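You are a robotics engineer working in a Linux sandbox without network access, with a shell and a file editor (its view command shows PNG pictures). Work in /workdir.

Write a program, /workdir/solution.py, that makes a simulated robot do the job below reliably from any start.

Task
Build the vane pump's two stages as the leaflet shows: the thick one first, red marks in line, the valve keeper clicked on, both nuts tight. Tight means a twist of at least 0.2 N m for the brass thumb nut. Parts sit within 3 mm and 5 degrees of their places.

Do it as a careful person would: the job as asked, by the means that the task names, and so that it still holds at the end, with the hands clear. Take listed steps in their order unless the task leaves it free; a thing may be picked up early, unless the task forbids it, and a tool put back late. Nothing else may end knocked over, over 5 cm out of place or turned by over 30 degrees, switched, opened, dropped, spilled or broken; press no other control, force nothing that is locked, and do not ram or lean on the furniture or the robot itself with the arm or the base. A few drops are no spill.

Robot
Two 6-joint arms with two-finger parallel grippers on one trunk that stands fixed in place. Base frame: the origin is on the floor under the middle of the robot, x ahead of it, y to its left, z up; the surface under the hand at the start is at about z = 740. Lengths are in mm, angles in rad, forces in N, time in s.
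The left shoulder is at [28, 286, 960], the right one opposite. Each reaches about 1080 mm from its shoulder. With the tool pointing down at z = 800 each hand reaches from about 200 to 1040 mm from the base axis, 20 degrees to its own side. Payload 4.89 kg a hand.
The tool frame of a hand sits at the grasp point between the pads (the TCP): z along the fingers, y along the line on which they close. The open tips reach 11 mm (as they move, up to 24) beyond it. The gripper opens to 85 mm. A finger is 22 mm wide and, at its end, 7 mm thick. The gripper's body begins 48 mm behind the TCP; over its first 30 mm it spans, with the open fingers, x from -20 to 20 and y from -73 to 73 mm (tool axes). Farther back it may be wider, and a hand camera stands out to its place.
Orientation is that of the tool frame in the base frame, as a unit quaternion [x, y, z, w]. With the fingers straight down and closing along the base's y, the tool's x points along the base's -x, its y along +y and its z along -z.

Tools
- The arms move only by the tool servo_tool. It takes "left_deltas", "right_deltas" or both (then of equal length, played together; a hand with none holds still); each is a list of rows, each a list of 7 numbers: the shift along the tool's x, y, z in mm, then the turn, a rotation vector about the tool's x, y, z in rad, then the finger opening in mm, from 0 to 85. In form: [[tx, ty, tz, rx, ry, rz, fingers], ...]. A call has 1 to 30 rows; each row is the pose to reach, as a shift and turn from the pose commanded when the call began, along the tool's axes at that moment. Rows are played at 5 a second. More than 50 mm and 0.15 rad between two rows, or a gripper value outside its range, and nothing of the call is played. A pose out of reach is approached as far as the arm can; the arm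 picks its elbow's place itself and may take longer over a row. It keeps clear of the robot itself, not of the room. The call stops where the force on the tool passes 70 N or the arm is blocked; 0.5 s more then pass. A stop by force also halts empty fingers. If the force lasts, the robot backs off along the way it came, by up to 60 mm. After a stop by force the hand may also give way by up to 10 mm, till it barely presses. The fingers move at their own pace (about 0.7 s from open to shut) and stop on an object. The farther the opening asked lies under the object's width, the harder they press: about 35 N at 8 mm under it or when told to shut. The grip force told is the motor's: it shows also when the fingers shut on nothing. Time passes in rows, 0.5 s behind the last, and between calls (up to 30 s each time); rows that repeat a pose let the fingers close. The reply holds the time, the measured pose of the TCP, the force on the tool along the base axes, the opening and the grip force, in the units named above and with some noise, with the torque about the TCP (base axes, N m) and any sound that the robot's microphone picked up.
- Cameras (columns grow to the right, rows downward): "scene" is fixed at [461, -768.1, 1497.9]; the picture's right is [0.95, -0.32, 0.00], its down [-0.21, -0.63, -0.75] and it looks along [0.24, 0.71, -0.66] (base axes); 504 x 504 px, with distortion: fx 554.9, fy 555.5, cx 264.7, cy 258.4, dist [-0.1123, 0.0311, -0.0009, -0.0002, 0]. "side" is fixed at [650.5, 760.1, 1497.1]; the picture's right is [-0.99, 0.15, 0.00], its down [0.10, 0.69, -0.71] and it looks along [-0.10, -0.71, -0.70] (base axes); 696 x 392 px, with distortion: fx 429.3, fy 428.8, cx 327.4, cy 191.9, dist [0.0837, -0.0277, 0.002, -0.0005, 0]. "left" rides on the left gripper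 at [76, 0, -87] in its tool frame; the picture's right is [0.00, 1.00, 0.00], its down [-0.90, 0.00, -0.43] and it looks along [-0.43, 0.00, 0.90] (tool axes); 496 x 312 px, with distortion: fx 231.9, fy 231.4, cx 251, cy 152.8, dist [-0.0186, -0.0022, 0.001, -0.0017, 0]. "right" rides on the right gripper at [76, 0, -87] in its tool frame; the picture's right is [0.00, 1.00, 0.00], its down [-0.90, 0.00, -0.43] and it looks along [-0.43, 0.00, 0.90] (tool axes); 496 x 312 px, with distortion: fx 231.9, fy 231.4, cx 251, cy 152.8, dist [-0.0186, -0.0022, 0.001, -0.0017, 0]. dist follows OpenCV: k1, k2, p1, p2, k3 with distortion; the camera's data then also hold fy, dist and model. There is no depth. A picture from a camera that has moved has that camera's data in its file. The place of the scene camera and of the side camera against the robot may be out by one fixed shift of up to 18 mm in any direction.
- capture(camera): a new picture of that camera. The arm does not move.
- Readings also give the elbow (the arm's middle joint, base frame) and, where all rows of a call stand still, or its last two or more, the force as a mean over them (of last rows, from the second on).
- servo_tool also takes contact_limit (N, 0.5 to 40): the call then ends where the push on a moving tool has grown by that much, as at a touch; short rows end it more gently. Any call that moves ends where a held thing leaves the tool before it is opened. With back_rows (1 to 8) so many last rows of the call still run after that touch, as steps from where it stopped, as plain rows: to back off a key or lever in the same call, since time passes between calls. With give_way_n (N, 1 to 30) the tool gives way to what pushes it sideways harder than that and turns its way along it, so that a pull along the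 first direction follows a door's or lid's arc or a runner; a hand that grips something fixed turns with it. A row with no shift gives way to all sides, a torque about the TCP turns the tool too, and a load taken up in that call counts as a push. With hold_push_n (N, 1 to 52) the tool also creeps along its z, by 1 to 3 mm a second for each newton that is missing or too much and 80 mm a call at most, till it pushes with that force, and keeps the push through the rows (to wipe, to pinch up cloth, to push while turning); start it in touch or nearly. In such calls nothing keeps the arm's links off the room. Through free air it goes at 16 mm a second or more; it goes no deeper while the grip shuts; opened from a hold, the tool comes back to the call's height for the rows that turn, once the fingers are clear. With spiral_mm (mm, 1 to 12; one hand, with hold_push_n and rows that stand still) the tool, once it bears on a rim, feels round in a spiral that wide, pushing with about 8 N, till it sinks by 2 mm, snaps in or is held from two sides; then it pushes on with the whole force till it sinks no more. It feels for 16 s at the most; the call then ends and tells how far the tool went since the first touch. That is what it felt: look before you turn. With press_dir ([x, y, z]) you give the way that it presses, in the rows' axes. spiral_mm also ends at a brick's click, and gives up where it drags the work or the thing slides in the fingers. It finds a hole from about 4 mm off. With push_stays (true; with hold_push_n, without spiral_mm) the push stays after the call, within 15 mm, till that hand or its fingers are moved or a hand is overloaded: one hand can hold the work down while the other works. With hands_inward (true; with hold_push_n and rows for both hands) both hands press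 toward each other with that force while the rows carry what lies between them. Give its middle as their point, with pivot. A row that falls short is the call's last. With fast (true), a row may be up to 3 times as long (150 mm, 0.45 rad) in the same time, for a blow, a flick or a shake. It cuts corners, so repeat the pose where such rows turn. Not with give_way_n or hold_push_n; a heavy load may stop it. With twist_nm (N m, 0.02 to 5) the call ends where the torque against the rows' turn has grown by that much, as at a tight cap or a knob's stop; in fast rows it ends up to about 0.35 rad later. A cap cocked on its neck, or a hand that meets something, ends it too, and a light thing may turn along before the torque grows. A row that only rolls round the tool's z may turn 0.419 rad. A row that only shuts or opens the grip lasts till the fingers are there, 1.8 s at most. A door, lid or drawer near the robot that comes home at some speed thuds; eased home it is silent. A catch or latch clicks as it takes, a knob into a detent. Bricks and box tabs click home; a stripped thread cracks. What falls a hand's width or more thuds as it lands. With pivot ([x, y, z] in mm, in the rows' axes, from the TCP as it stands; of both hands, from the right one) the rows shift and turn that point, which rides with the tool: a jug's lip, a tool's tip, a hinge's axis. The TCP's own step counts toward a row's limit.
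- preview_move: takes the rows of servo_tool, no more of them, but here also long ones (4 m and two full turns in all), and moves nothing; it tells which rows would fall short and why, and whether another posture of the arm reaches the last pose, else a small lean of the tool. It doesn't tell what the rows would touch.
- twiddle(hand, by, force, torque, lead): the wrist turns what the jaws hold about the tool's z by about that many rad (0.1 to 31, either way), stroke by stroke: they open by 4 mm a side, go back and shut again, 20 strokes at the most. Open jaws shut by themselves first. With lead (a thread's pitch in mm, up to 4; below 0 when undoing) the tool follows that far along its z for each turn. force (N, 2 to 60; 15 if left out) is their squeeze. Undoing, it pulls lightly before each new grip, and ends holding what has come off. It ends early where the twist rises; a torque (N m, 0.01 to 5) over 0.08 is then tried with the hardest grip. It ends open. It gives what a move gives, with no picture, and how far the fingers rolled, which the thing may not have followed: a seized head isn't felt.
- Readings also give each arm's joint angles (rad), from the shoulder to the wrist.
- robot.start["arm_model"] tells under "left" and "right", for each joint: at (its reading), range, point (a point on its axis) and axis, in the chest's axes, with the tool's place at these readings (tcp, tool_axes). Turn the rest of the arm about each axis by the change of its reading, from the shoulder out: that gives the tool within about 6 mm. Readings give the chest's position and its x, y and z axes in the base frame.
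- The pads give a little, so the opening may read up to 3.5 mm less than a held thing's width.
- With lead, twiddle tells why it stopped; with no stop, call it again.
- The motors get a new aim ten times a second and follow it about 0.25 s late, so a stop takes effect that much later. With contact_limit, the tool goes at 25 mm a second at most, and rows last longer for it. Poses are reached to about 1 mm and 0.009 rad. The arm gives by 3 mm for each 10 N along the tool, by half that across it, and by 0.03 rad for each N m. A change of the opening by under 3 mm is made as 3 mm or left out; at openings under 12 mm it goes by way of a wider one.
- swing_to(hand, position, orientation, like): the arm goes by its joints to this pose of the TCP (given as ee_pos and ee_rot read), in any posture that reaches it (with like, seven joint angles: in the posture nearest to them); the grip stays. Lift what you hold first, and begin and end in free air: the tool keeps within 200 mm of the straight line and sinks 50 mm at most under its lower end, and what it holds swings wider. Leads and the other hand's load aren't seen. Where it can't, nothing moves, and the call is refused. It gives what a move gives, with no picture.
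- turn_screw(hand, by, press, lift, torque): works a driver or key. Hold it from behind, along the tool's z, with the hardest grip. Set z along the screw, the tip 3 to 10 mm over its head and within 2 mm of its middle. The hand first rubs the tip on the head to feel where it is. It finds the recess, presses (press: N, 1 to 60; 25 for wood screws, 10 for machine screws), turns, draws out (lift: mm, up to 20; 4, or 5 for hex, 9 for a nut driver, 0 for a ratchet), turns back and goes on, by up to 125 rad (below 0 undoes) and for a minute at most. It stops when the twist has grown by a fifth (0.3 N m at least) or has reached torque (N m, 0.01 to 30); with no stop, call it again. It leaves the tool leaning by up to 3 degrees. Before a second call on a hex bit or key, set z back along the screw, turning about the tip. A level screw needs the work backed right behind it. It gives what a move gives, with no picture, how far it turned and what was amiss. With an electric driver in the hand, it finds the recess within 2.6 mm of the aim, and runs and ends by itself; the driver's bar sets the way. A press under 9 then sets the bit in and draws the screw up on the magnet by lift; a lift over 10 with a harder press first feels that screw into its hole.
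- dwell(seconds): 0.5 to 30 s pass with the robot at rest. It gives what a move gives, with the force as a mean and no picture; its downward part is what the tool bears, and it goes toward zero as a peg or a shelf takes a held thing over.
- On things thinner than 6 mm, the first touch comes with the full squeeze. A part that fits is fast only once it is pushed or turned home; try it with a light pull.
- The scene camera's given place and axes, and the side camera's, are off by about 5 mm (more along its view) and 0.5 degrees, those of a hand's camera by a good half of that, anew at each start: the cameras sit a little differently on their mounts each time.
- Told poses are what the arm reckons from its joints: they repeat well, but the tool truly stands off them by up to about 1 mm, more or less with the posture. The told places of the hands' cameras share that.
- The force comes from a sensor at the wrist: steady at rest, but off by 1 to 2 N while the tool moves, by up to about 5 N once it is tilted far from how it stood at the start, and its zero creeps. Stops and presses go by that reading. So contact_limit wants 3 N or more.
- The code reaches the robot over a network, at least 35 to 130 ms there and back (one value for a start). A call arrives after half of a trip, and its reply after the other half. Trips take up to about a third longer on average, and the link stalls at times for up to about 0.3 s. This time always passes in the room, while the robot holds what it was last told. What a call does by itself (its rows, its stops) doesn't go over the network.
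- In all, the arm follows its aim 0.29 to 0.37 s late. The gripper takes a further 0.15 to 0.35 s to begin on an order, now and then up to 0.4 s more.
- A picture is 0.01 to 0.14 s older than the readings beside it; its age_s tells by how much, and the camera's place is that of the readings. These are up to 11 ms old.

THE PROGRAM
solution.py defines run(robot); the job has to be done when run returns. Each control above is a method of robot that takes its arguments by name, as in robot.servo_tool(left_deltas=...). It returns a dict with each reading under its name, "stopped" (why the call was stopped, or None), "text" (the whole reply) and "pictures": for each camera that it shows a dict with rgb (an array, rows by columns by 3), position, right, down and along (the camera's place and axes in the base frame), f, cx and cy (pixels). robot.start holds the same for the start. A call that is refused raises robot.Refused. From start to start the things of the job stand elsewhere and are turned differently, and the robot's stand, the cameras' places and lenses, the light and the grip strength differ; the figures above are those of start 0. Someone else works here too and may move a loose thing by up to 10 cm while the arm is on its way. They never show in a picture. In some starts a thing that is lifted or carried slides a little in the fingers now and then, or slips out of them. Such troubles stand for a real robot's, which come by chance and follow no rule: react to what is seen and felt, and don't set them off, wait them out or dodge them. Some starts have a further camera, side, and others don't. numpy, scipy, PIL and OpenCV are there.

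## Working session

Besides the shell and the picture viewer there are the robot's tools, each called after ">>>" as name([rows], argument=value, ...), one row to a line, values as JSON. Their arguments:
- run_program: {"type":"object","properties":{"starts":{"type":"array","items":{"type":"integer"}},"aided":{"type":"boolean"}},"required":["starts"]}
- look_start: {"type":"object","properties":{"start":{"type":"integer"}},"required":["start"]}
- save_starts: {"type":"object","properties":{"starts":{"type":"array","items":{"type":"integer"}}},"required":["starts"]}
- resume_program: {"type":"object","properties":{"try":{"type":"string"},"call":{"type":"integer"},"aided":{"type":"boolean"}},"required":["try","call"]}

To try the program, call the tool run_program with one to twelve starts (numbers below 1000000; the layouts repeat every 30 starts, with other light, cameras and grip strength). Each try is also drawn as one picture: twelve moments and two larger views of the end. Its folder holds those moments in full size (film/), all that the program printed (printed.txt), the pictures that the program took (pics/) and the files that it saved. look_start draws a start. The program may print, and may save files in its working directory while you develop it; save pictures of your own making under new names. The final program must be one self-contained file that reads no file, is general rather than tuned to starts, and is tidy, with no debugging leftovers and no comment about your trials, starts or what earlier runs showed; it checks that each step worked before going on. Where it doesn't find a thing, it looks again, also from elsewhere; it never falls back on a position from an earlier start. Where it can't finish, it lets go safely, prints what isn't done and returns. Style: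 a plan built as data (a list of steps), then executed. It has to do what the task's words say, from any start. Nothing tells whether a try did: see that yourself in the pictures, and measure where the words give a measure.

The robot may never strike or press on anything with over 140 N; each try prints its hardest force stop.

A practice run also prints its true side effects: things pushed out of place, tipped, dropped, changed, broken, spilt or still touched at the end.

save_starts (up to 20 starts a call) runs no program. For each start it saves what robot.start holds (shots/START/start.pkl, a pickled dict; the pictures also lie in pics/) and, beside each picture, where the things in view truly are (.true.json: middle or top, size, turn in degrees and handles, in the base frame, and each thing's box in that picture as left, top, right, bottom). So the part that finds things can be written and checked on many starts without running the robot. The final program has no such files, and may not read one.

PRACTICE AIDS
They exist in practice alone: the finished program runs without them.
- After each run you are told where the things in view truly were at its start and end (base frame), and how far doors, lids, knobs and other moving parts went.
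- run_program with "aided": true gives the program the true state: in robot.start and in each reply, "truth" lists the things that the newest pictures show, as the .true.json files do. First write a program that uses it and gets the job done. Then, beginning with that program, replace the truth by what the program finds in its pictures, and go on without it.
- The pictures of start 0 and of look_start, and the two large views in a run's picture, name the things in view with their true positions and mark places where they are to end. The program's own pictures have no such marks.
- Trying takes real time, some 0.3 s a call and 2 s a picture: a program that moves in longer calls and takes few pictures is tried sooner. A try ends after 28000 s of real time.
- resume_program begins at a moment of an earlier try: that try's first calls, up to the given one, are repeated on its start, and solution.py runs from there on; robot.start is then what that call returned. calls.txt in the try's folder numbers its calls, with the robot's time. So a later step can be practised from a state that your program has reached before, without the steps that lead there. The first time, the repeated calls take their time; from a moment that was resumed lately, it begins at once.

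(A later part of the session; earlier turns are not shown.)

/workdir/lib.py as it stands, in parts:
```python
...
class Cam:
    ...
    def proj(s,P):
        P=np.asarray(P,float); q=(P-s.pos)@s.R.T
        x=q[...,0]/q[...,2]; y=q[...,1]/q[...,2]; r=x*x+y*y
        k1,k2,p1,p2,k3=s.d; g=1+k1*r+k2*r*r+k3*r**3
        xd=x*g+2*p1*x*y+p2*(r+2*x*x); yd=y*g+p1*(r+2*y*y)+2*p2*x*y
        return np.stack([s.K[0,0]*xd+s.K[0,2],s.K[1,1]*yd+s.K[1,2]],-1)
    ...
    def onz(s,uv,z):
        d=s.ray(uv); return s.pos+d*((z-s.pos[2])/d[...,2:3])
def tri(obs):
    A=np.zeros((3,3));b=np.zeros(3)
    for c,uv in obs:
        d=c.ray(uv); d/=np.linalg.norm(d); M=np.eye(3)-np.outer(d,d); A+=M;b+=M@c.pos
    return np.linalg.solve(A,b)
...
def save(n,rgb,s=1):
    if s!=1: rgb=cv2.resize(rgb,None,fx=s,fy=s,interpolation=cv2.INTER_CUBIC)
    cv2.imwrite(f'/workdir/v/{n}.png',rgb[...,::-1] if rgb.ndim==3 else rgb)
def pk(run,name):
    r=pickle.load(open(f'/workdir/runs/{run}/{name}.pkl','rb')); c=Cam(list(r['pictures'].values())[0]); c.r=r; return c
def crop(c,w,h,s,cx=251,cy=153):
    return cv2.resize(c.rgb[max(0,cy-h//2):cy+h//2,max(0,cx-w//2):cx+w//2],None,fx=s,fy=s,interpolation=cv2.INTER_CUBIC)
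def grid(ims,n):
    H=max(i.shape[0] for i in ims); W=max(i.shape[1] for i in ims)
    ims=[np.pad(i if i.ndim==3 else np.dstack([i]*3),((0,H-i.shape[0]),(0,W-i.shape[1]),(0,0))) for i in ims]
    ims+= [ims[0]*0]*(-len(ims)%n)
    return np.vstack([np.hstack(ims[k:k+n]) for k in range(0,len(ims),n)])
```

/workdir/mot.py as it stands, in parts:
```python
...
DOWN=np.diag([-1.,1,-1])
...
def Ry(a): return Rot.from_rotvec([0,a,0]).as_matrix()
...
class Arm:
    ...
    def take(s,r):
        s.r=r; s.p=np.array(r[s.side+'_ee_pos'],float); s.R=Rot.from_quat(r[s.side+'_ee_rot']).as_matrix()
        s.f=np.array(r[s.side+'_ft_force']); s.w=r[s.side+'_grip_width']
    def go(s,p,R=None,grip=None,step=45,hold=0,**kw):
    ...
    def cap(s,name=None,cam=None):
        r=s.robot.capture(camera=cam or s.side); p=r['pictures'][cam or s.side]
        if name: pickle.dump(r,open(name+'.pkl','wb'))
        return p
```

View /workdir/v/a.png

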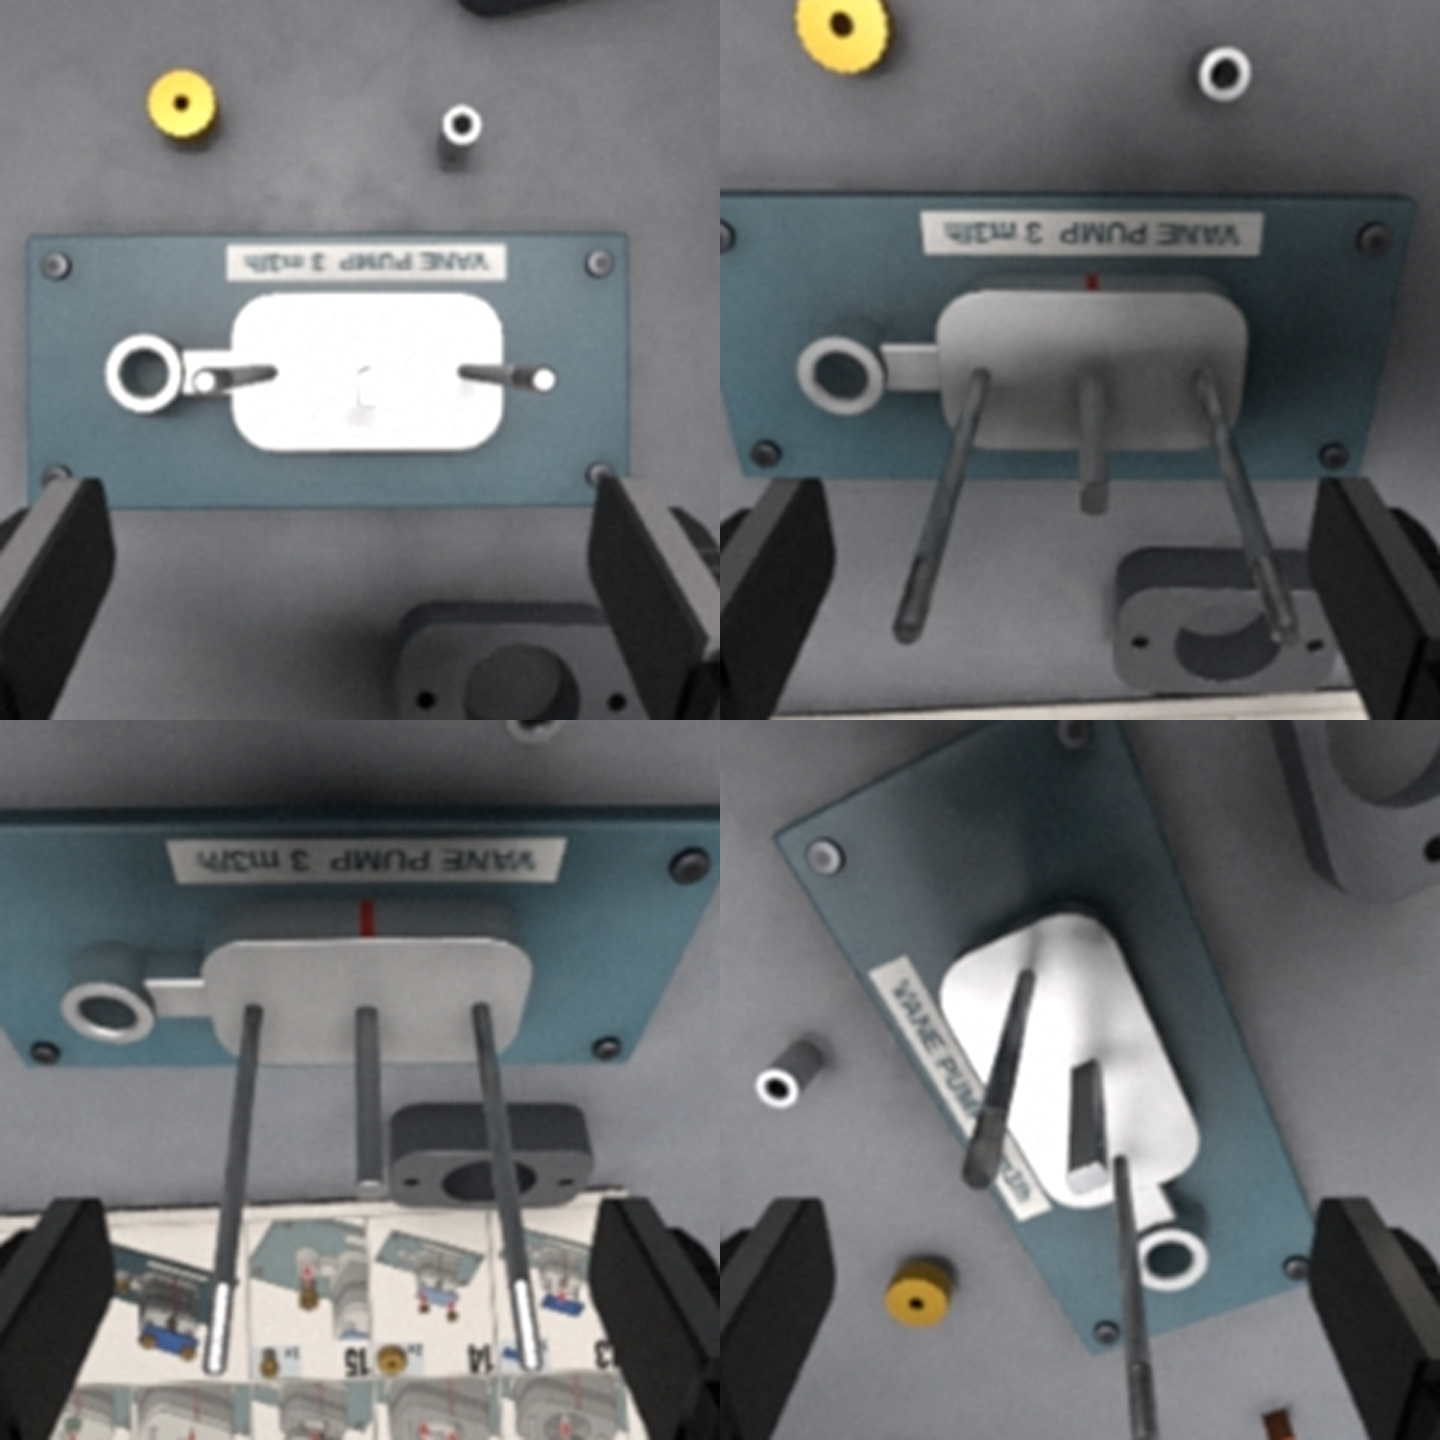

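View /workdir/v/b.png

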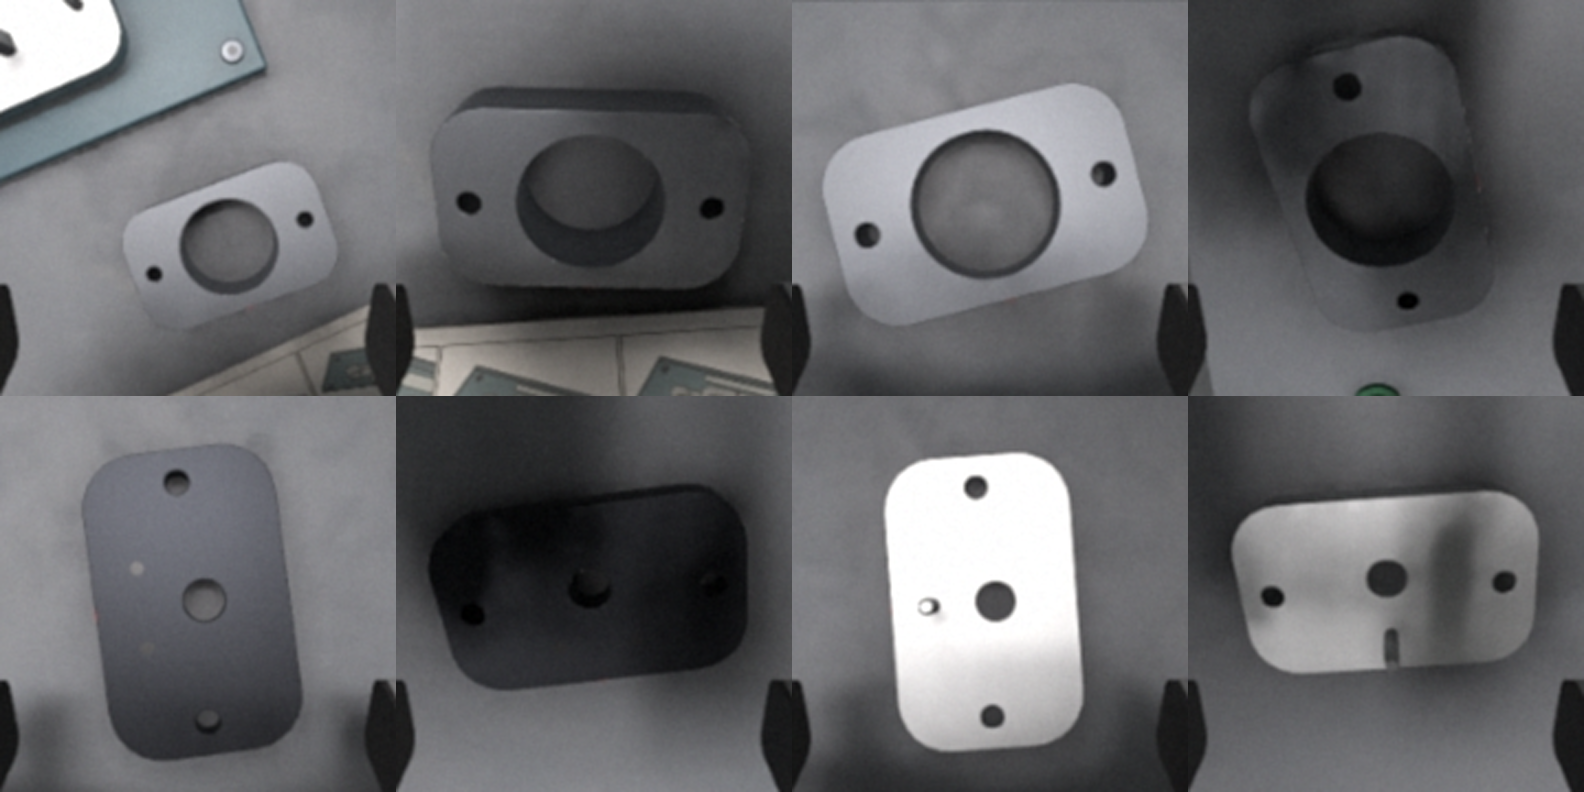

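View /workdir/v/c.png

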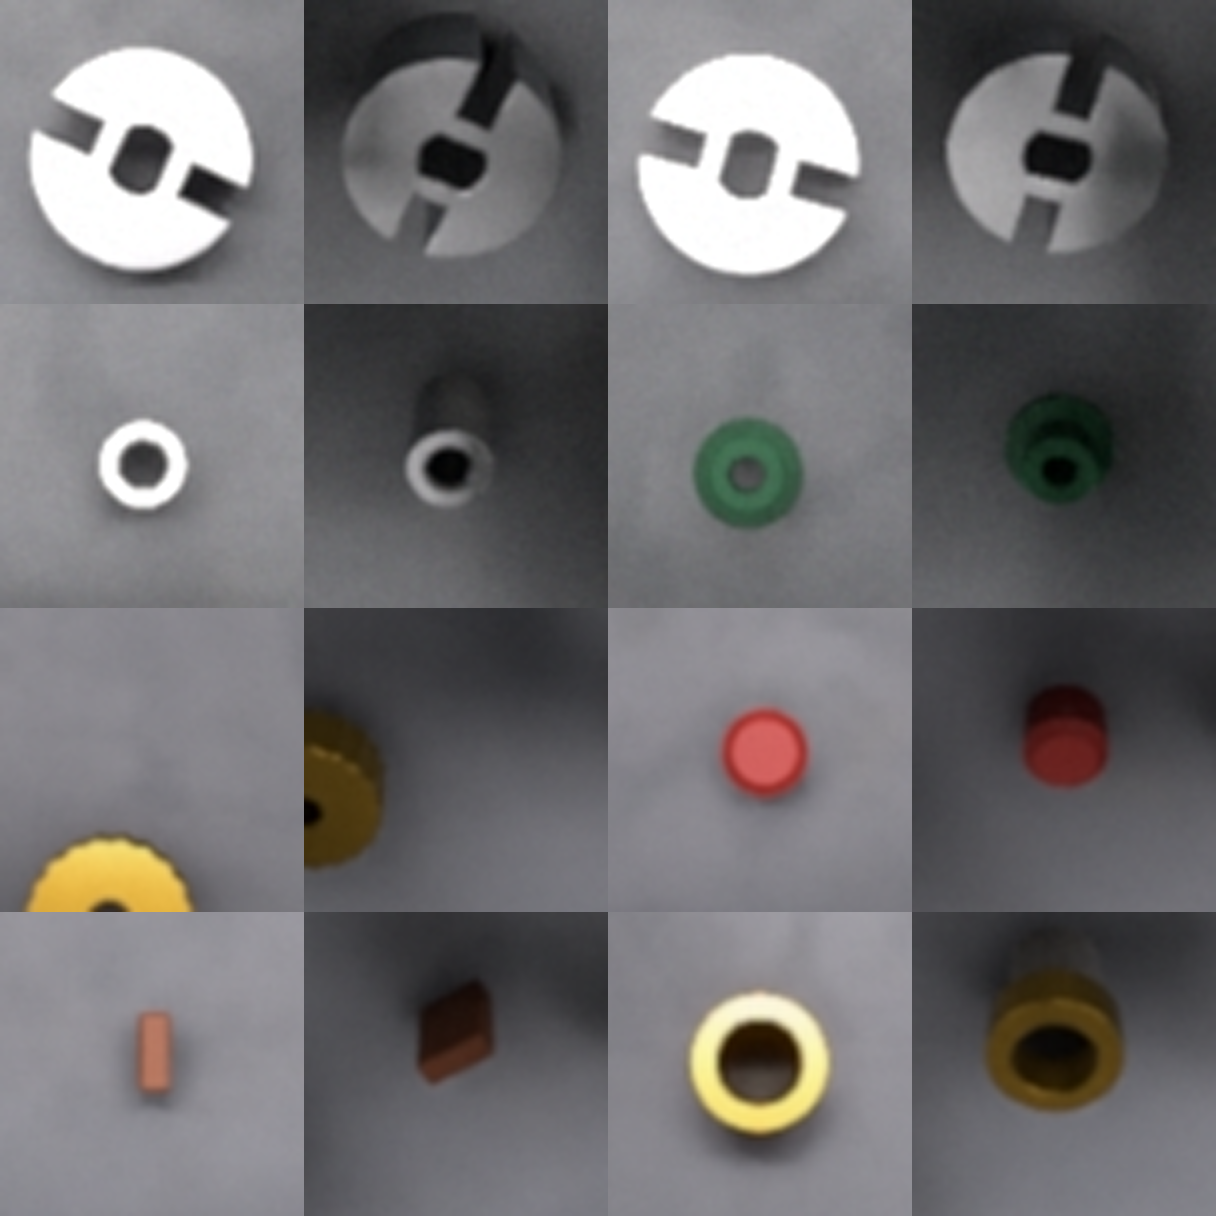

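```bash
cd /workdir; cat >> lib.py <<'EOF'
def patch(c,ctr,yaw,z,hx,hy,s=6,gridmm=0,gain=None):
    """rectified view in the part's frame: columns = part x, rows = -part y"""
    u=np.arange(-hx,hx+1e-6,1/s); v=np.arange(hy,-hy-1e-6,-1/s); U,V=np.meshgrid(u,v)
    cs,sn=np.cos(yaw),np.sin(yaw)
    P=np.stack([ctr[0]+cs*U-sn*V,ctr[1]+sn*U+cs*V,np.full_like(U,z)],-1)
    uv=c.proj(P).astype(np.float32); im=cv2.remap(c.rgb,uv[...,0],uv[...,1],cv2.INTER_CUBIC)
    if gain: im=np.clip(im.astype(float)*gain,0,255).astype(np.uint8)
    if gridmm:
        o=im.copy()
        for x in np.arange(-(hx//gridmm)*gridmm,hx+.1,gridmm): cv2.line(o,(int(round((x+hx)*s)),0),(int(round((x+hx)*s)),9999),(255,0,0) if x==0 else (0,255,255),1)
        for y in np.arange(-(hy//gridmm)*gridmm,hy+.1,gridmm): cv2.line(o,(0,int(round((hy-y)*s))),(9999,int(round((hy-y)*s))),(255,0,0) if y==0 else (0,255,255),1)
        im=cv2.addWeighted(im,.7,o,.3,0)
    return im
EOF
python -c "
from lib import *
r='005_start0'; d=np.radians
save('a',grid([patch(pk(r,n),c,d(y),z,55,40,7,10) for n,c,y,z in [('stK_top',(794,77),89,766),('stN_top',(489,97),104,758),('mid_top',(712,251),8,750),('end_top',(527,326),4,752),('baf_top',(753,-270),-108,758),('baf_obl',(753,-270),-108,758)]],2))
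print(pk(r,'stK_top').r['text'])
print(pk(r,'stK_top').r['truth'][:2])
save('b',grid([crop(pk(r,n),200,150,3.5) for n in ['lv_top','lv_obl','rack_top','rack_obl']],2))
"
```

```text
taken
[{'name': 'thick stator', 'centre': [794.0, 77.0, 753.0], 'size': [92.0, 58.0, 26.0], 'yaw': 89.0, 'tilt': 0, 'foot_top_z': [740.0, 766.0]}, {'name': 'thick rotor', 'centre': [742.0, 375.0, 753.0], 'size': [35.0, 35.0, 26.0], 'yaw': -115.0, 'tilt': 0, 'foot_top_z': [740.0, 766.0]}]
```

View /workdir/v/a.png

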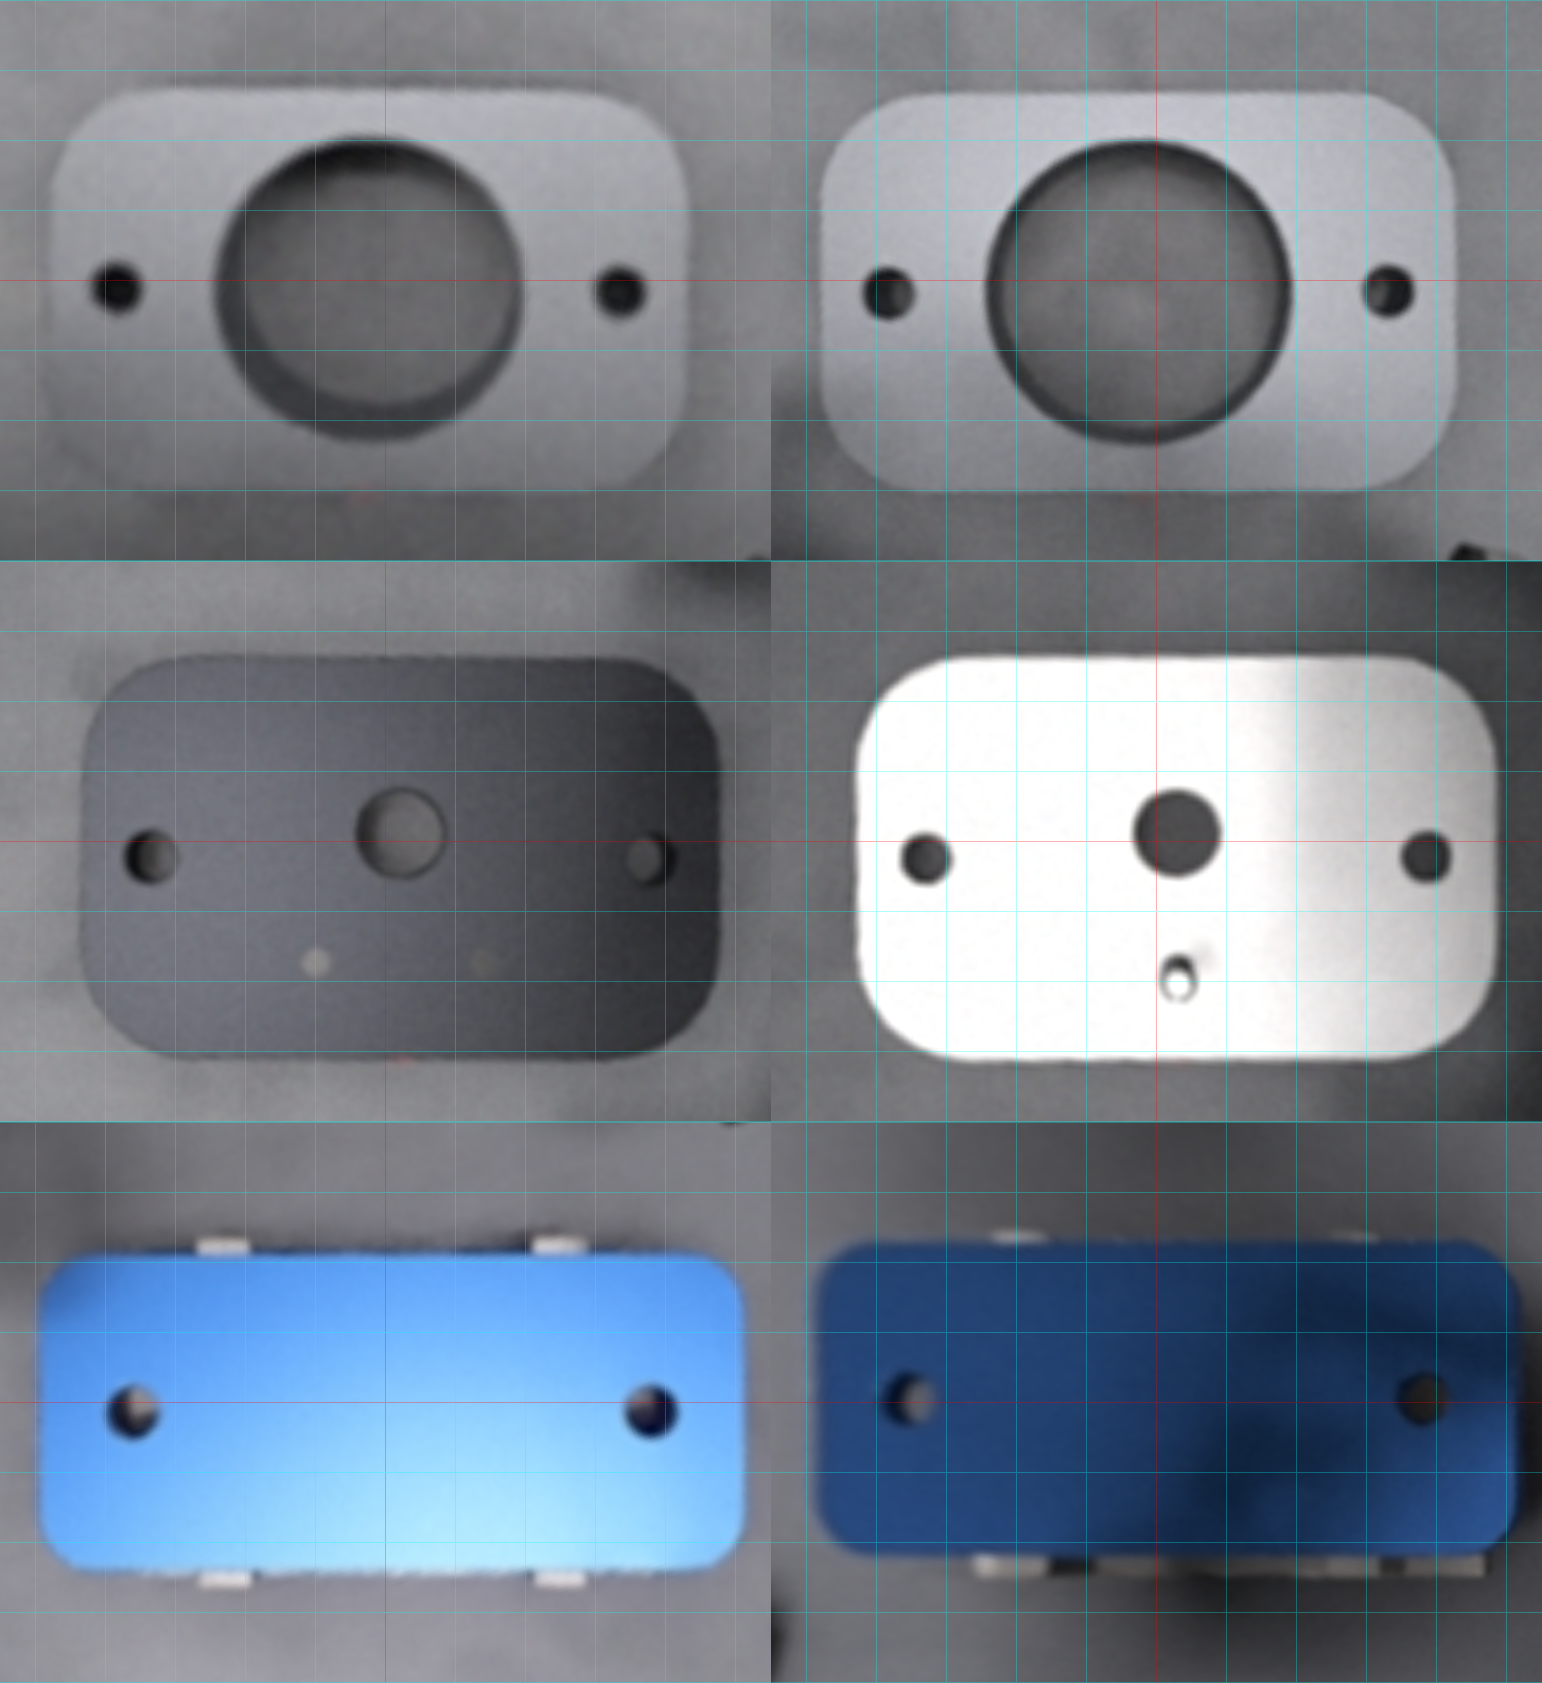

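View /workdir/v/b.png

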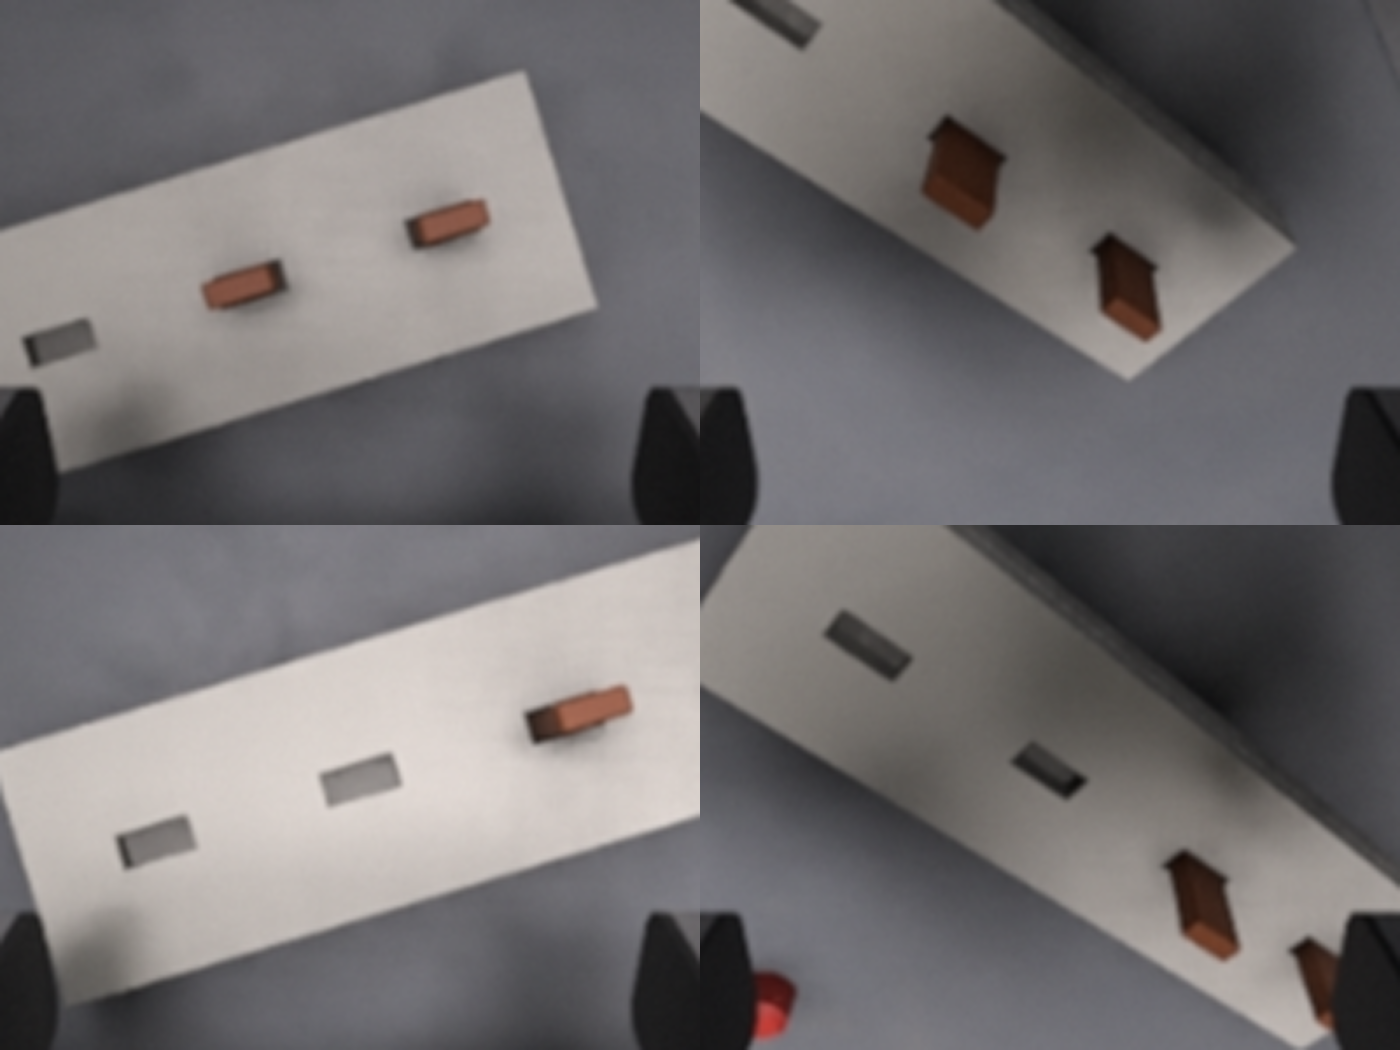

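```bash
cd /workdir; cat > m1.py <<'EOF'
from lib import *
from scipy.ndimage import map_coordinates
from scipy.optimize import least_squares
def Rz(a): return Rot.from_rotvec([0,0,a]).as_matrix()
def circ(cx,cy,z,r,n=24):
    a=np.arange(n)*2*np.pi/n; return np.c_[cx+r*np.cos(a),cy+r*np.sin(a),np.full(n,z)],np.c_[-np.sin(a),np.cos(a),0*a]
def line(a,b,n):
    a,b=np.array(a,float),np.array(b,float); t=(np.arange(n)+.5)/n; d=(b-a)/np.linalg.norm(b-a); return a+t[:,None]*(b-a),np.tile(d,(n,1))
def cat(L): return np.vstack([l[0] for l in L]),np.vstack([l[1] for l in L])
def rrect(cx,cy,z,a,b,r,n=12,corn=True):
    L=[line((cx-a+r,cy-b,z),(cx+a-r,cy-b,z),n),line((cx+a,cy-b+r,z),(cx+a,cy+b-r,z),n//2),line((cx+a-r,cy+b,z),(cx-a+r,cy+b,z),n),line((cx-a,cy+b-r,z),(cx-a,cy-b+r,z),n//2)]
    if corn:
      for k,(sx,sy) in enumerate([(1,1),(-1,1),(-1,-1),(1,-1)]):
        t=(np.arange(5)+.5)/5*np.pi/2+k*np.pi/2
        L.append((np.c_[cx+sx*(a-r)+r*np.cos(t),cy+sy*(b-r)+r*np.sin(t),np.full(5,z)],np.c_[-np.sin(t),np.cos(t),0*t]))
    return cat(L)
def rod(cx,cy,z0,z1,r,eye,n=8):
    d=np.array([cx-eye[0],cy-eye[1]]); d/=np.linalg.norm(d); p=np.array([-d[1],d[0]])*r
    return cat([line((cx+s*p[0],cy+s*p[1],z0),(cx+s*p[0],cy+s*p[1],z1),n) for s in (1,-1)])
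def fix(c,h):
    r=c.r; side=list(r['pictures'])[0]
    import copy; n=copy.copy(c)
    n.pos=c.pos+c.R.T@h[:3]; n.R=Rot.from_rotvec(h[3:]).as_matrix()@c.R; return n
def search(img,uv,nrm,k):
    t=np.arange(-k-1,k+1.01,.25); Q=uv[:,None]+t[None,:,None]*nrm[:,None]
    S=cv2.remap(img,Q[...,0].astype(np.float32),Q[...,1].astype(np.float32),cv2.INTER_CUBIC)
    G=np.linalg.norm(S[:,4:]-S[:,:-4],axis=2); t=t[2:-2]
    W=G*np.exp(-(t/(k*1.2))**2); j=W[:,1:-1].argmax(1)+1; i=np.arange(len(j))
    for _ in range(2): j=np.clip(j+(G[i,j+1]>G[i,j]).astype(int)-(G[i,j-1]>G[i,j]),1,len(t)-2)
    a,b,c=G[i,j-1],G[i,j],G[i,j+1]; o=np.clip(.5*(a-c)/np.minimum(a-2*b+c,-1e-6),-1,1)
    return t[j]+o*.25,b
def fit(views,model,p0,free,ks=(5,3,2,1.5,1.5),prior={},draw=None):
    p=dict(p0); imgs=[cv2.GaussianBlur(c.rgb.astype(np.float32),(0,0),.5) for c in views]
    def project(p,c,tan=False):
        cc=fix(c,np.array([p.get('h%d'%i,0) for i in range(6)])*[1,1,1,.001,.001,.001]); R=Rz(np.radians(p['yaw'])); o=np.array([p['x'],p['y'],p['z']])
        P,T=model(p,R.T@(cc.pos-o)); P=P@R.T+o; uv=cc.proj(P)
        if not tan: return uv
        d=cc.proj(P+.1*T@R.T)-uv; d/=np.linalg.norm(d,axis=1)[:,None]; return uv,np.c_[-d[:,1],d[:,0]]
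    for k in ks:
        obs=[]
        for c,im in zip(views,imgs):
            uv,n=project(p,c,True); o,g=search(im,uv,n,k); w=np.clip(g/15,0,1)*((uv[:,0]>5)&(uv[:,0]<490)&(uv[:,1]>5)&(uv[:,1]<305))
            obs.append((uv+o[:,None]*n,n,w))
        def res(x):
            q=dict(p); q.update(zip(free,x))
            return np.concatenate([((project(q,c)-t)*n).sum(1)*w for c,(t,n,w) in zip(views,obs)]+[[(q[k]-p0[k])/s*.2 for k,s in prior.items()]])
        s=least_squares(res,[p.get(k,0) for k in free],loss='cauchy',f_scale=k/6,max_nfev=15); p.update(zip(free,s.x))
    print('med res',np.median(abs(s.fun)))
    if draw:
        out=[]
        for c in views:
            im=cv2.resize(c.rgb,None,fx=3,fy=3,interpolation=cv2.INTER_CUBIC)
            for u,v in project(p,c): cv2.circle(im,(int((u*3+1)*8),int((v*3+1)*8)),8,(255,0,0),-1,cv2.LINE_AA,3)
            out.append(im[100:820,384:1104])
        save(draw,grid(out[:4],2))
    return p
def show(p): print({k:round(float(v),2) for k,v in p.items()})
if __name__=='__main__':
    V=[pk('005_start0',n) for n in ['base_top','base_0','base_side','base_2','base_1']]
    c=V[0]
    f=lambda u,v,z:c.onz((131+(u-1)/3,33+(v-1)/3),z).round(1)
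    print(f(28,235,750),f(628,235,750),f(628,508,750),f(28,508,750),f(232,370,766),f(503,370,766),f(367,293,766),f(367,451,766),f(144,373,766),f(227,245,750),f(505,280,750))
    g=lambda c,u,v:(c,(131+(u-1)/3,33+(v-1)/3))
    print(tri([g(V[0],204,381),g(V[1],907-720,632),g(V[2],215,1367-720)]),tri([g(V[0],544,380),g(V[1],1285-720,635),g(V[2],532,1365-720)]))
    print(tri([g(V[1],1094-720,501),g(V[2],370,1190-720),g(V[3],1088-720,1177-720)]))
    print(tri([g(V[0],144,373),g(V[1],841-720,375),g(V[2],107,1013-720),g(V[3],1172-720,1258-720)]))
EOF
python m1.py
```

```text
[ 617.8 -115.8  750. ] [619.1 121.6 750. ] [727.6 121.  750. ] [ 725.9 -116.5  750. ] [671.6 -32.6 766. ] [672.2  68.1 766. ] [643.2  17.7 766. ] [702.   17.4 766. ] [672.5 -65.2 766. ] [622.4 -37.2 750. ] [636.8  72.5 750. ]
[672.03514201 -18.10591018 877.71028641] [672.34742232  53.24237253 877.75328297]
[674.27004295  18.24274556 832.36161412]
[671.62693346 -63.64453503 770.96771035]
```

```bash
cd /workdir; cat > m2.py <<'EOF'
from m1 import *
V=[pk('005_start0',n) for n in ['base_top','base_0','base_side','base_2','base_1']]
def model(p,eye):
    L=[rrect(p['px'],0,p['pz'],p['pa'],p['pb'],3,24,False),rrect(0,0,p['hz'],p['ha'],p['hb'],p['hr']),circ(p['ox'],0,p['oz'],p['or1']),circ(p['ox'],0,p['oz'],p['or2']),
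       rrect(p['lx'],p['ly'],p['lz'],p['la'],p['lb'],1,12,False)]
    for s in(1,-1): L.append(rod(s*p['sx'],0,p['hz']+5,130,p['sr'],eye,16))
    for sx in (1,-1):
        for sy in (1,-1): L.append(circ(p['px']+sx*p['bx'],sy*p['by'],p['bz'],p['br'],10))
    return cat(L)
p=dict(x=672,y=17.5,z=740,yaw=-90,px=15,pz=10,pa=119,pb=54,hz=26,ha=50,hb=30,hr=16,ox=81,oz=30,or1=14,or2=9,lx=0,ly=-43,lz=10,la=55,lb=7,sx=36,sr=3,bx=108,by=43,bz=12,br=5.5,h0=0,h1=0,h2=0,h3=0,h4=0,h5=0)
p=fit(V,model,p,[k for k in p if k not in('z','pz')],prior=dict(h0=3,h1=3,h2=3,h3=5,h4=5,h5=5),draw='a',ks=(6,5,4,3,2,1.5,1.5))
show(p)
EOF
python m2.py
```

```text
med res 0.18644819481354358
{'x': 671.77, 'y': 19.48, 'z': 740.0, 'yaw': -90.4, 'px': 15.14, 'pz': 10.0, 'pa': 120.94, 'pb': 55.44, 'hz': 28.82, 'ha': 50.36, 'hb': 29.23, 'hr': 16.71, 'ox': 82.67, 'oz': 30.77, 'or1': 14.07, 'or2': 8.97, 'lx': 0.05, 'ly': -43.17, 'lz': 11.33, 'la': 55.6, 'lb': 7.25, 'sx': 36.27, 'sr': 2.8, 'bx': 107.99, 'by': 42.45, 'bz': 14.37, 'br': 5.31, 'h0': 2.71, 'h1': -0.77, 'h2': -3.01, 'h3': 0.34, 'h4': 1.99, 'h5': -5.54}
```

View /workdir/v/a.png

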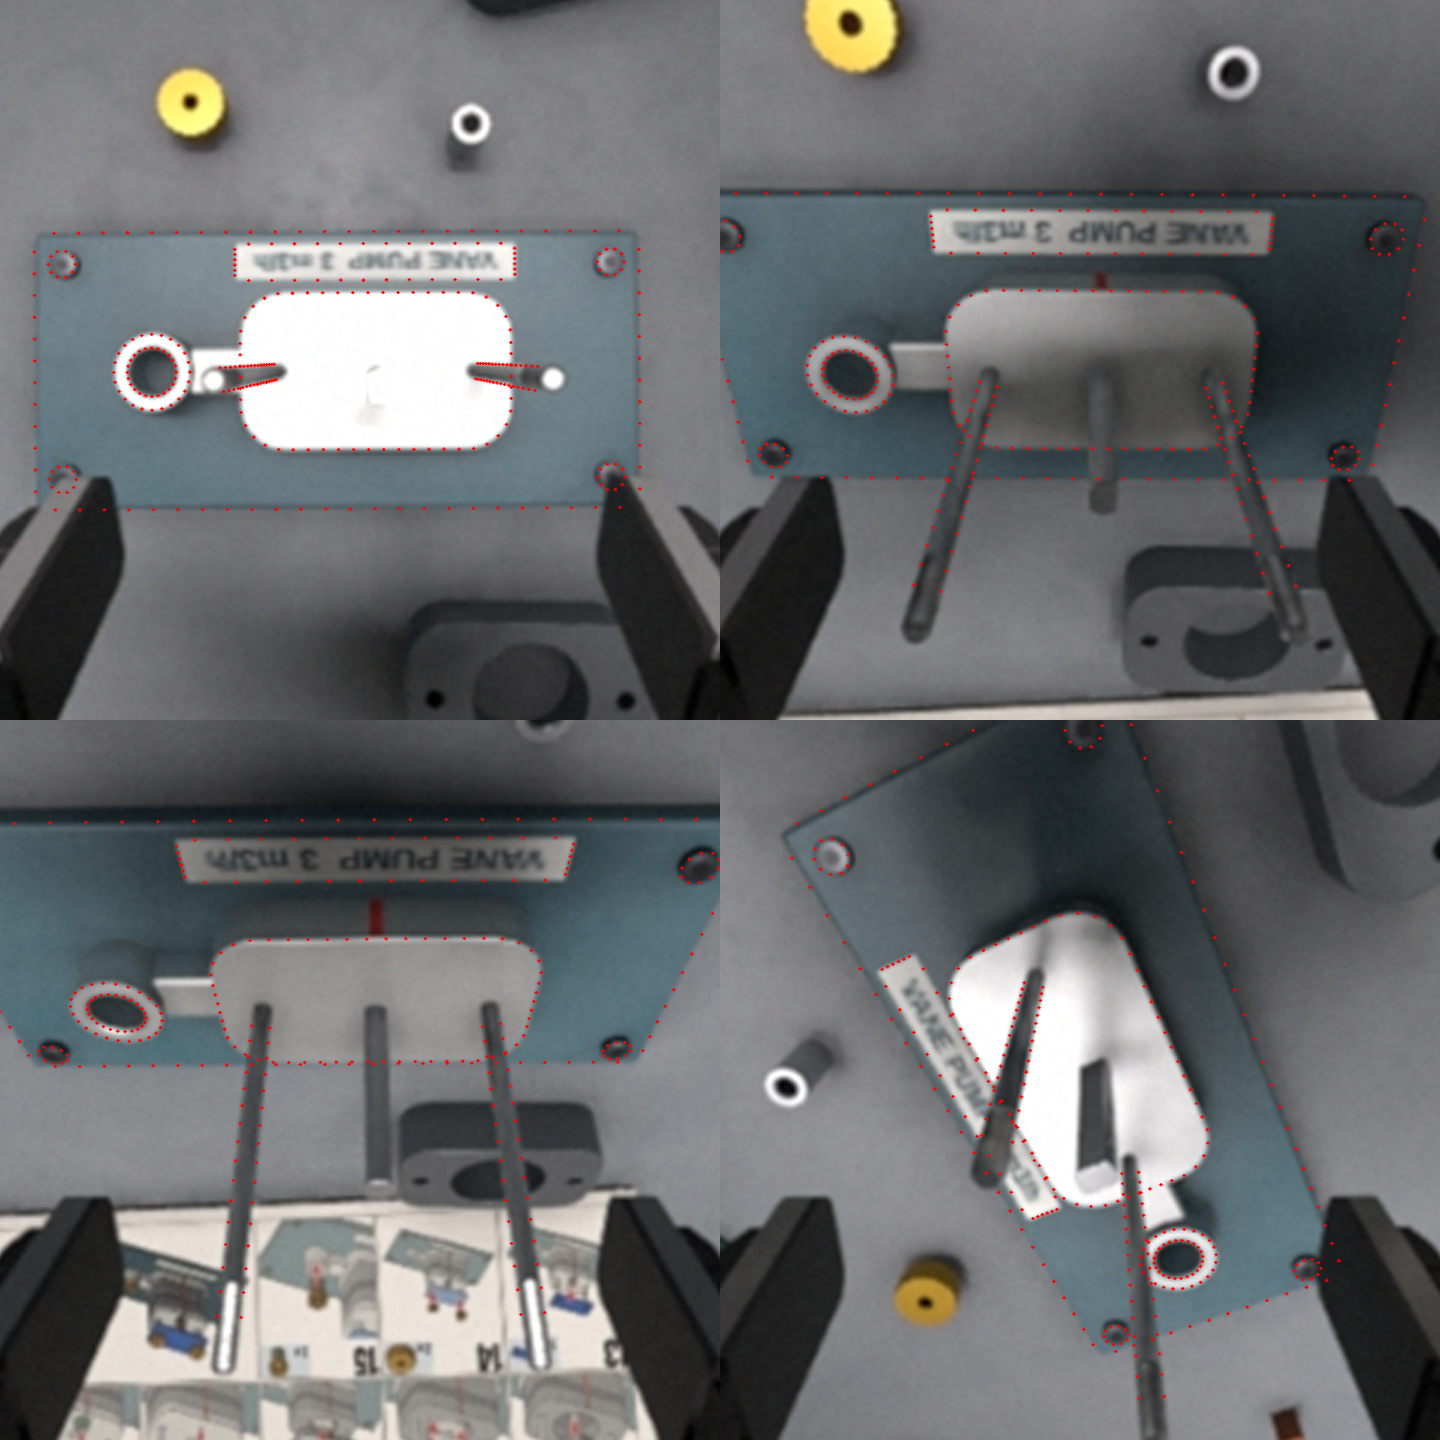

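```bash
cd /workdir; cat mot.py > solution.py; cat >> solution.py <<'EOF'
def run(robot):
    L=Arm(robot,'left'); Rr=Arm(robot,'right')
    B=np.array([672,19.,0])
    Rr.go([450,-450,1060],DOWN)
    for A,sg in ((L,1),(Rr,-1)):
        A.take(robot.dwell(seconds=0.5))
        k=0
        for z,off in ((910,0),(960,0)):
            for y in ([-1.57,-0.8,0,0.8,1.57] if z==910 else [1.57,0,-1.57]):
                r=A.go(B+[0,0,z],Rz(y)@DOWN,hold=2); A.cap(f'{A.side}{k}'); k+=1
                print(A.side,y,A.p,r[A.side+'_joint angles'],r['stopped'])
        for y,pt in ((0,0.445),(0,-0.6),(sg*-1.57,-0.5)):
            R=Rz(y)@Ry(pt)@DOWN; p=B+[0,0,830]-R@np.array([-0.43,0,0.9])*210-R@np.array([76,0,-87.])
            A.go(p,R,hold=2); A.cap(f'{A.side}{k}'); k+=1
        A.go(B+[0,0,960],DOWN)
        spot=np.array([640,420.,0]) if sg==1 else np.array([540,-430.,0])
        A.go(spot+[0,0,960],DOWN)
        for g in (85,58,35,14,0):
            A.go(spot+[0,0,775],DOWN,g,hold=5)
            if g in (0,35): A.cap(f'{A.side}_g{g}')
            r=A.go(spot+[0,0,745],DOWN,step=1.5,contact_limit=4)
            print(g,A.w,A.p,A.f,r['stopped'])
            r=robot.dwell(seconds=1); A.take(r); print('   ',A.p,r[A.side+'_mean force'])
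            A.go(spot+[0,0,775],DOWN)
        print(r['text'])
        A.go([450,450*sg,1060],DOWN)
EOF
```

```text
(no output)
```

>>> run_program(starts=[0])

```text
start 0: the program ran to its end; ended at 159 s after 97 calls; force stops 0; side effects: none; picture: runs/006_start0/film.png
truly, at the start (base frame, mm): thick stator middle [794.0, 77.0, 753.0], turned 89.0 degrees; thick rotor middle [742.0, 375.0, 753.0], turned -115.0 degrees; long vane middle [483.0, -172.0, 761.0], turned -73.0 degrees; long vane middle [495.0, -210.0, 761.0], turned -73.0 degrees; thin stator middle [489.0, 97.0, 749.0], turned 104.0 degrees; thin rotor middle [610.0, 193.0, 749.0], turned -106.0 degrees; short vane middle [609.0, -363.0, 749.0], turned -20.0 degrees; short vane middle [676.0, -195.0, 749.0], turned 0.0 degrees; black middle plate middle [712.0, 251.0, 745.0], turned 8.0 degrees; silver end plate middle [527.0, 326.0, 755.0], turned 4.0 degrees; exhaust valve middle [487.0, 0.0, 745.0], turned 132.0 degrees; inlet strainer middle [808.0, -395.0, 755.0], turned 89.0 degrees; blue oil baffle middle [753.0, -270.0, 756.0], turned -108.0 degrees; spacer sleeve middle [578.0, 56.0, 753.0], turned -20.0 degrees; spacer sleeve middle [666.0, -376.0, 753.0], turned 99.0 degrees; valve keeper middle [610.0, -221.0, 746.0], turned 62.0 degrees
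truly, at the end (base frame, mm): thick stator middle [794.0, 77.0, 753.0], turned 89.0 degrees; thick rotor middle [742.0, 375.0, 753.0], turned -115.0 degrees; long vane middle [483.0, -172.0, 761.0], turned -73.0 degrees; long vane middle [495.0, -210.0, 761.0], turned -73.0 degrees; thin stator middle [489.0, 97.0, 749.0], turned 104.0 degrees; thin rotor middle [610.0, 193.0, 749.0], turned -106.0 degrees; short vane middle [609.0, -363.0, 749.0], turned -20.0 degrees; short vane middle [676.0, -195.0, 749.0], turned 0.0 degrees; black middle plate middle [712.0, 251.0, 745.0], turned 8.0 degrees; silver end plate middle [527.0, 326.0, 755.0], turned 4.0 degrees; exhaust valve middle [487.0, 0.0, 745.0], turned 132.0 degrees; inlet strainer middle [808.0, -395.0, 755.0], turned 89.0 degrees; blue oil baffle middle [753.0, -270.0, 756.0], turned -108.0 degrees; spacer sleeve middle [578.0, 56.0, 753.0], turned -20.0 degrees; spacer sleeve middle [666.0, -376.0, 753.0], turned 99.0 degrees; valve keeper middle [610.0, -221.0, 746.0], turned 62.0 degrees
 0.0, 1.225, 1.922, 1.571, 0.443] None
right 0.8 [672.1  19.3 909.9] [0.445, 0.698, 0.0, 1.22, 1.918, 1.573, -0.358] None
right 1.57 [672.1  19.7 909.7] [0.445, 0.7, 0.0, 1.218, 1.915, 1.571, -1.124] None
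right 1.57 [672.1  18.3 960.3] [0.443, 0.661, 0.0, 1.15, 1.808, 1.571, -1.126] None
right 0 [672.4  19.4 960.1] [0.442, 0.663, 0.0, 1.147, 1.806, 1.566, 0.44] None
right -1.57 [671.9  18.8 959.8] [0.443, 0.66, 0.0, 1.152, 1.812, 1.573, 2.012] None
85 85.1 [ 540.4 -430.5  774.9] [0.1 0.  0.6] stopped in row 3 (right hand): the force on the tool changed by as much as was asked; the commanded pose now lies on the row's line, as far along as the tool got
    [ 540.5 -430.5  775.1] [-0.01, -0.27, 0.59]
58 58.5 [ 540.7 -432.3  781.6] [ 0.3 -0.6  1.7] stopped in row 3 (right hand): the force on the tool changed by as much as was asked; the commanded pose now lies on the row's line, as far along as the tool got
    [ 540.8 -432.2  781.7] [0.06, -0.73, 1.32]
35 35.0 [ 543.4 -432.9  781.4] [0.1 0.3 0.4] stopped in row 4 (right hand): the force on the tool changed by as much as was asked; the commanded pose now lies on the row's line, as far along as the tool got
    [ 543.  -433.3  783.8] [0.67, 0.01, 0.47]
14 13.7 [ 540.2 -430.4  764.2] [0.3 0.2 1.4] stopped in row 10 (right hand): the force on the tool changed by as much as was asked; the commanded pose now lies on the row's line, as far along as the tool got
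    [ 540.2 -430.5  764.2] [0.21, 0.23, 0.68]
0 0.0 [ 540.1 -430.3  763.9] [ 1.  -0.2  1.9] stopped in row 11 (right hand): the force on the tool changed by as much as was asked; the commanded pose now lies on the row's line, as far along as the tool got
    [ 540.  -430.3  763.9] [0.91, -0.18, 1.25]
time: 155.3
left_ee_pos: [450.4, 450.2, 1060.0]
left_ee_rot: [0.0, 1.0, -0.003, 0.0]
left_ft_force: [0.6, 0.0, 0.5]
left_mean force: [0.64, 0.05, 0.46]
left_moment: [-0.01, 0.09, -0.01]
left_grip_width: 0.0
left_finger_force: 25.4
left_joint angles: [-0.429, -0.281, 0.0, 2.021, 1.737, 1.567, -0.429]
left_elbow: [-44.9, 364.1, 1368.1]
right_ee_pos: [540.0, -430.3, 763.9]
right_ee_rot: [0.001, 1.0, 0.001, 0.002]
right_ft_force: [0.6, 0.1, 1.2]
right_mean force: [0.91, -0.18, 1.25]
right_moment: [-0.02, 0.08, 0.03]
right_grip_width: 0.0
right_finger_force: 28.1
right_joint angles: [-0.305, 0.415, 0.0, 2.224, 2.641, 1.569, -0.304]
right_elbow: [225.0, -465.1, 1348.9]
chest position: [-0.3, -0.0, 960.1]
chest axes: [[1.0, 0.0, 0.0], [0.0, 1.0, 0.0], [0.0, 0.0, 1.0]]
```

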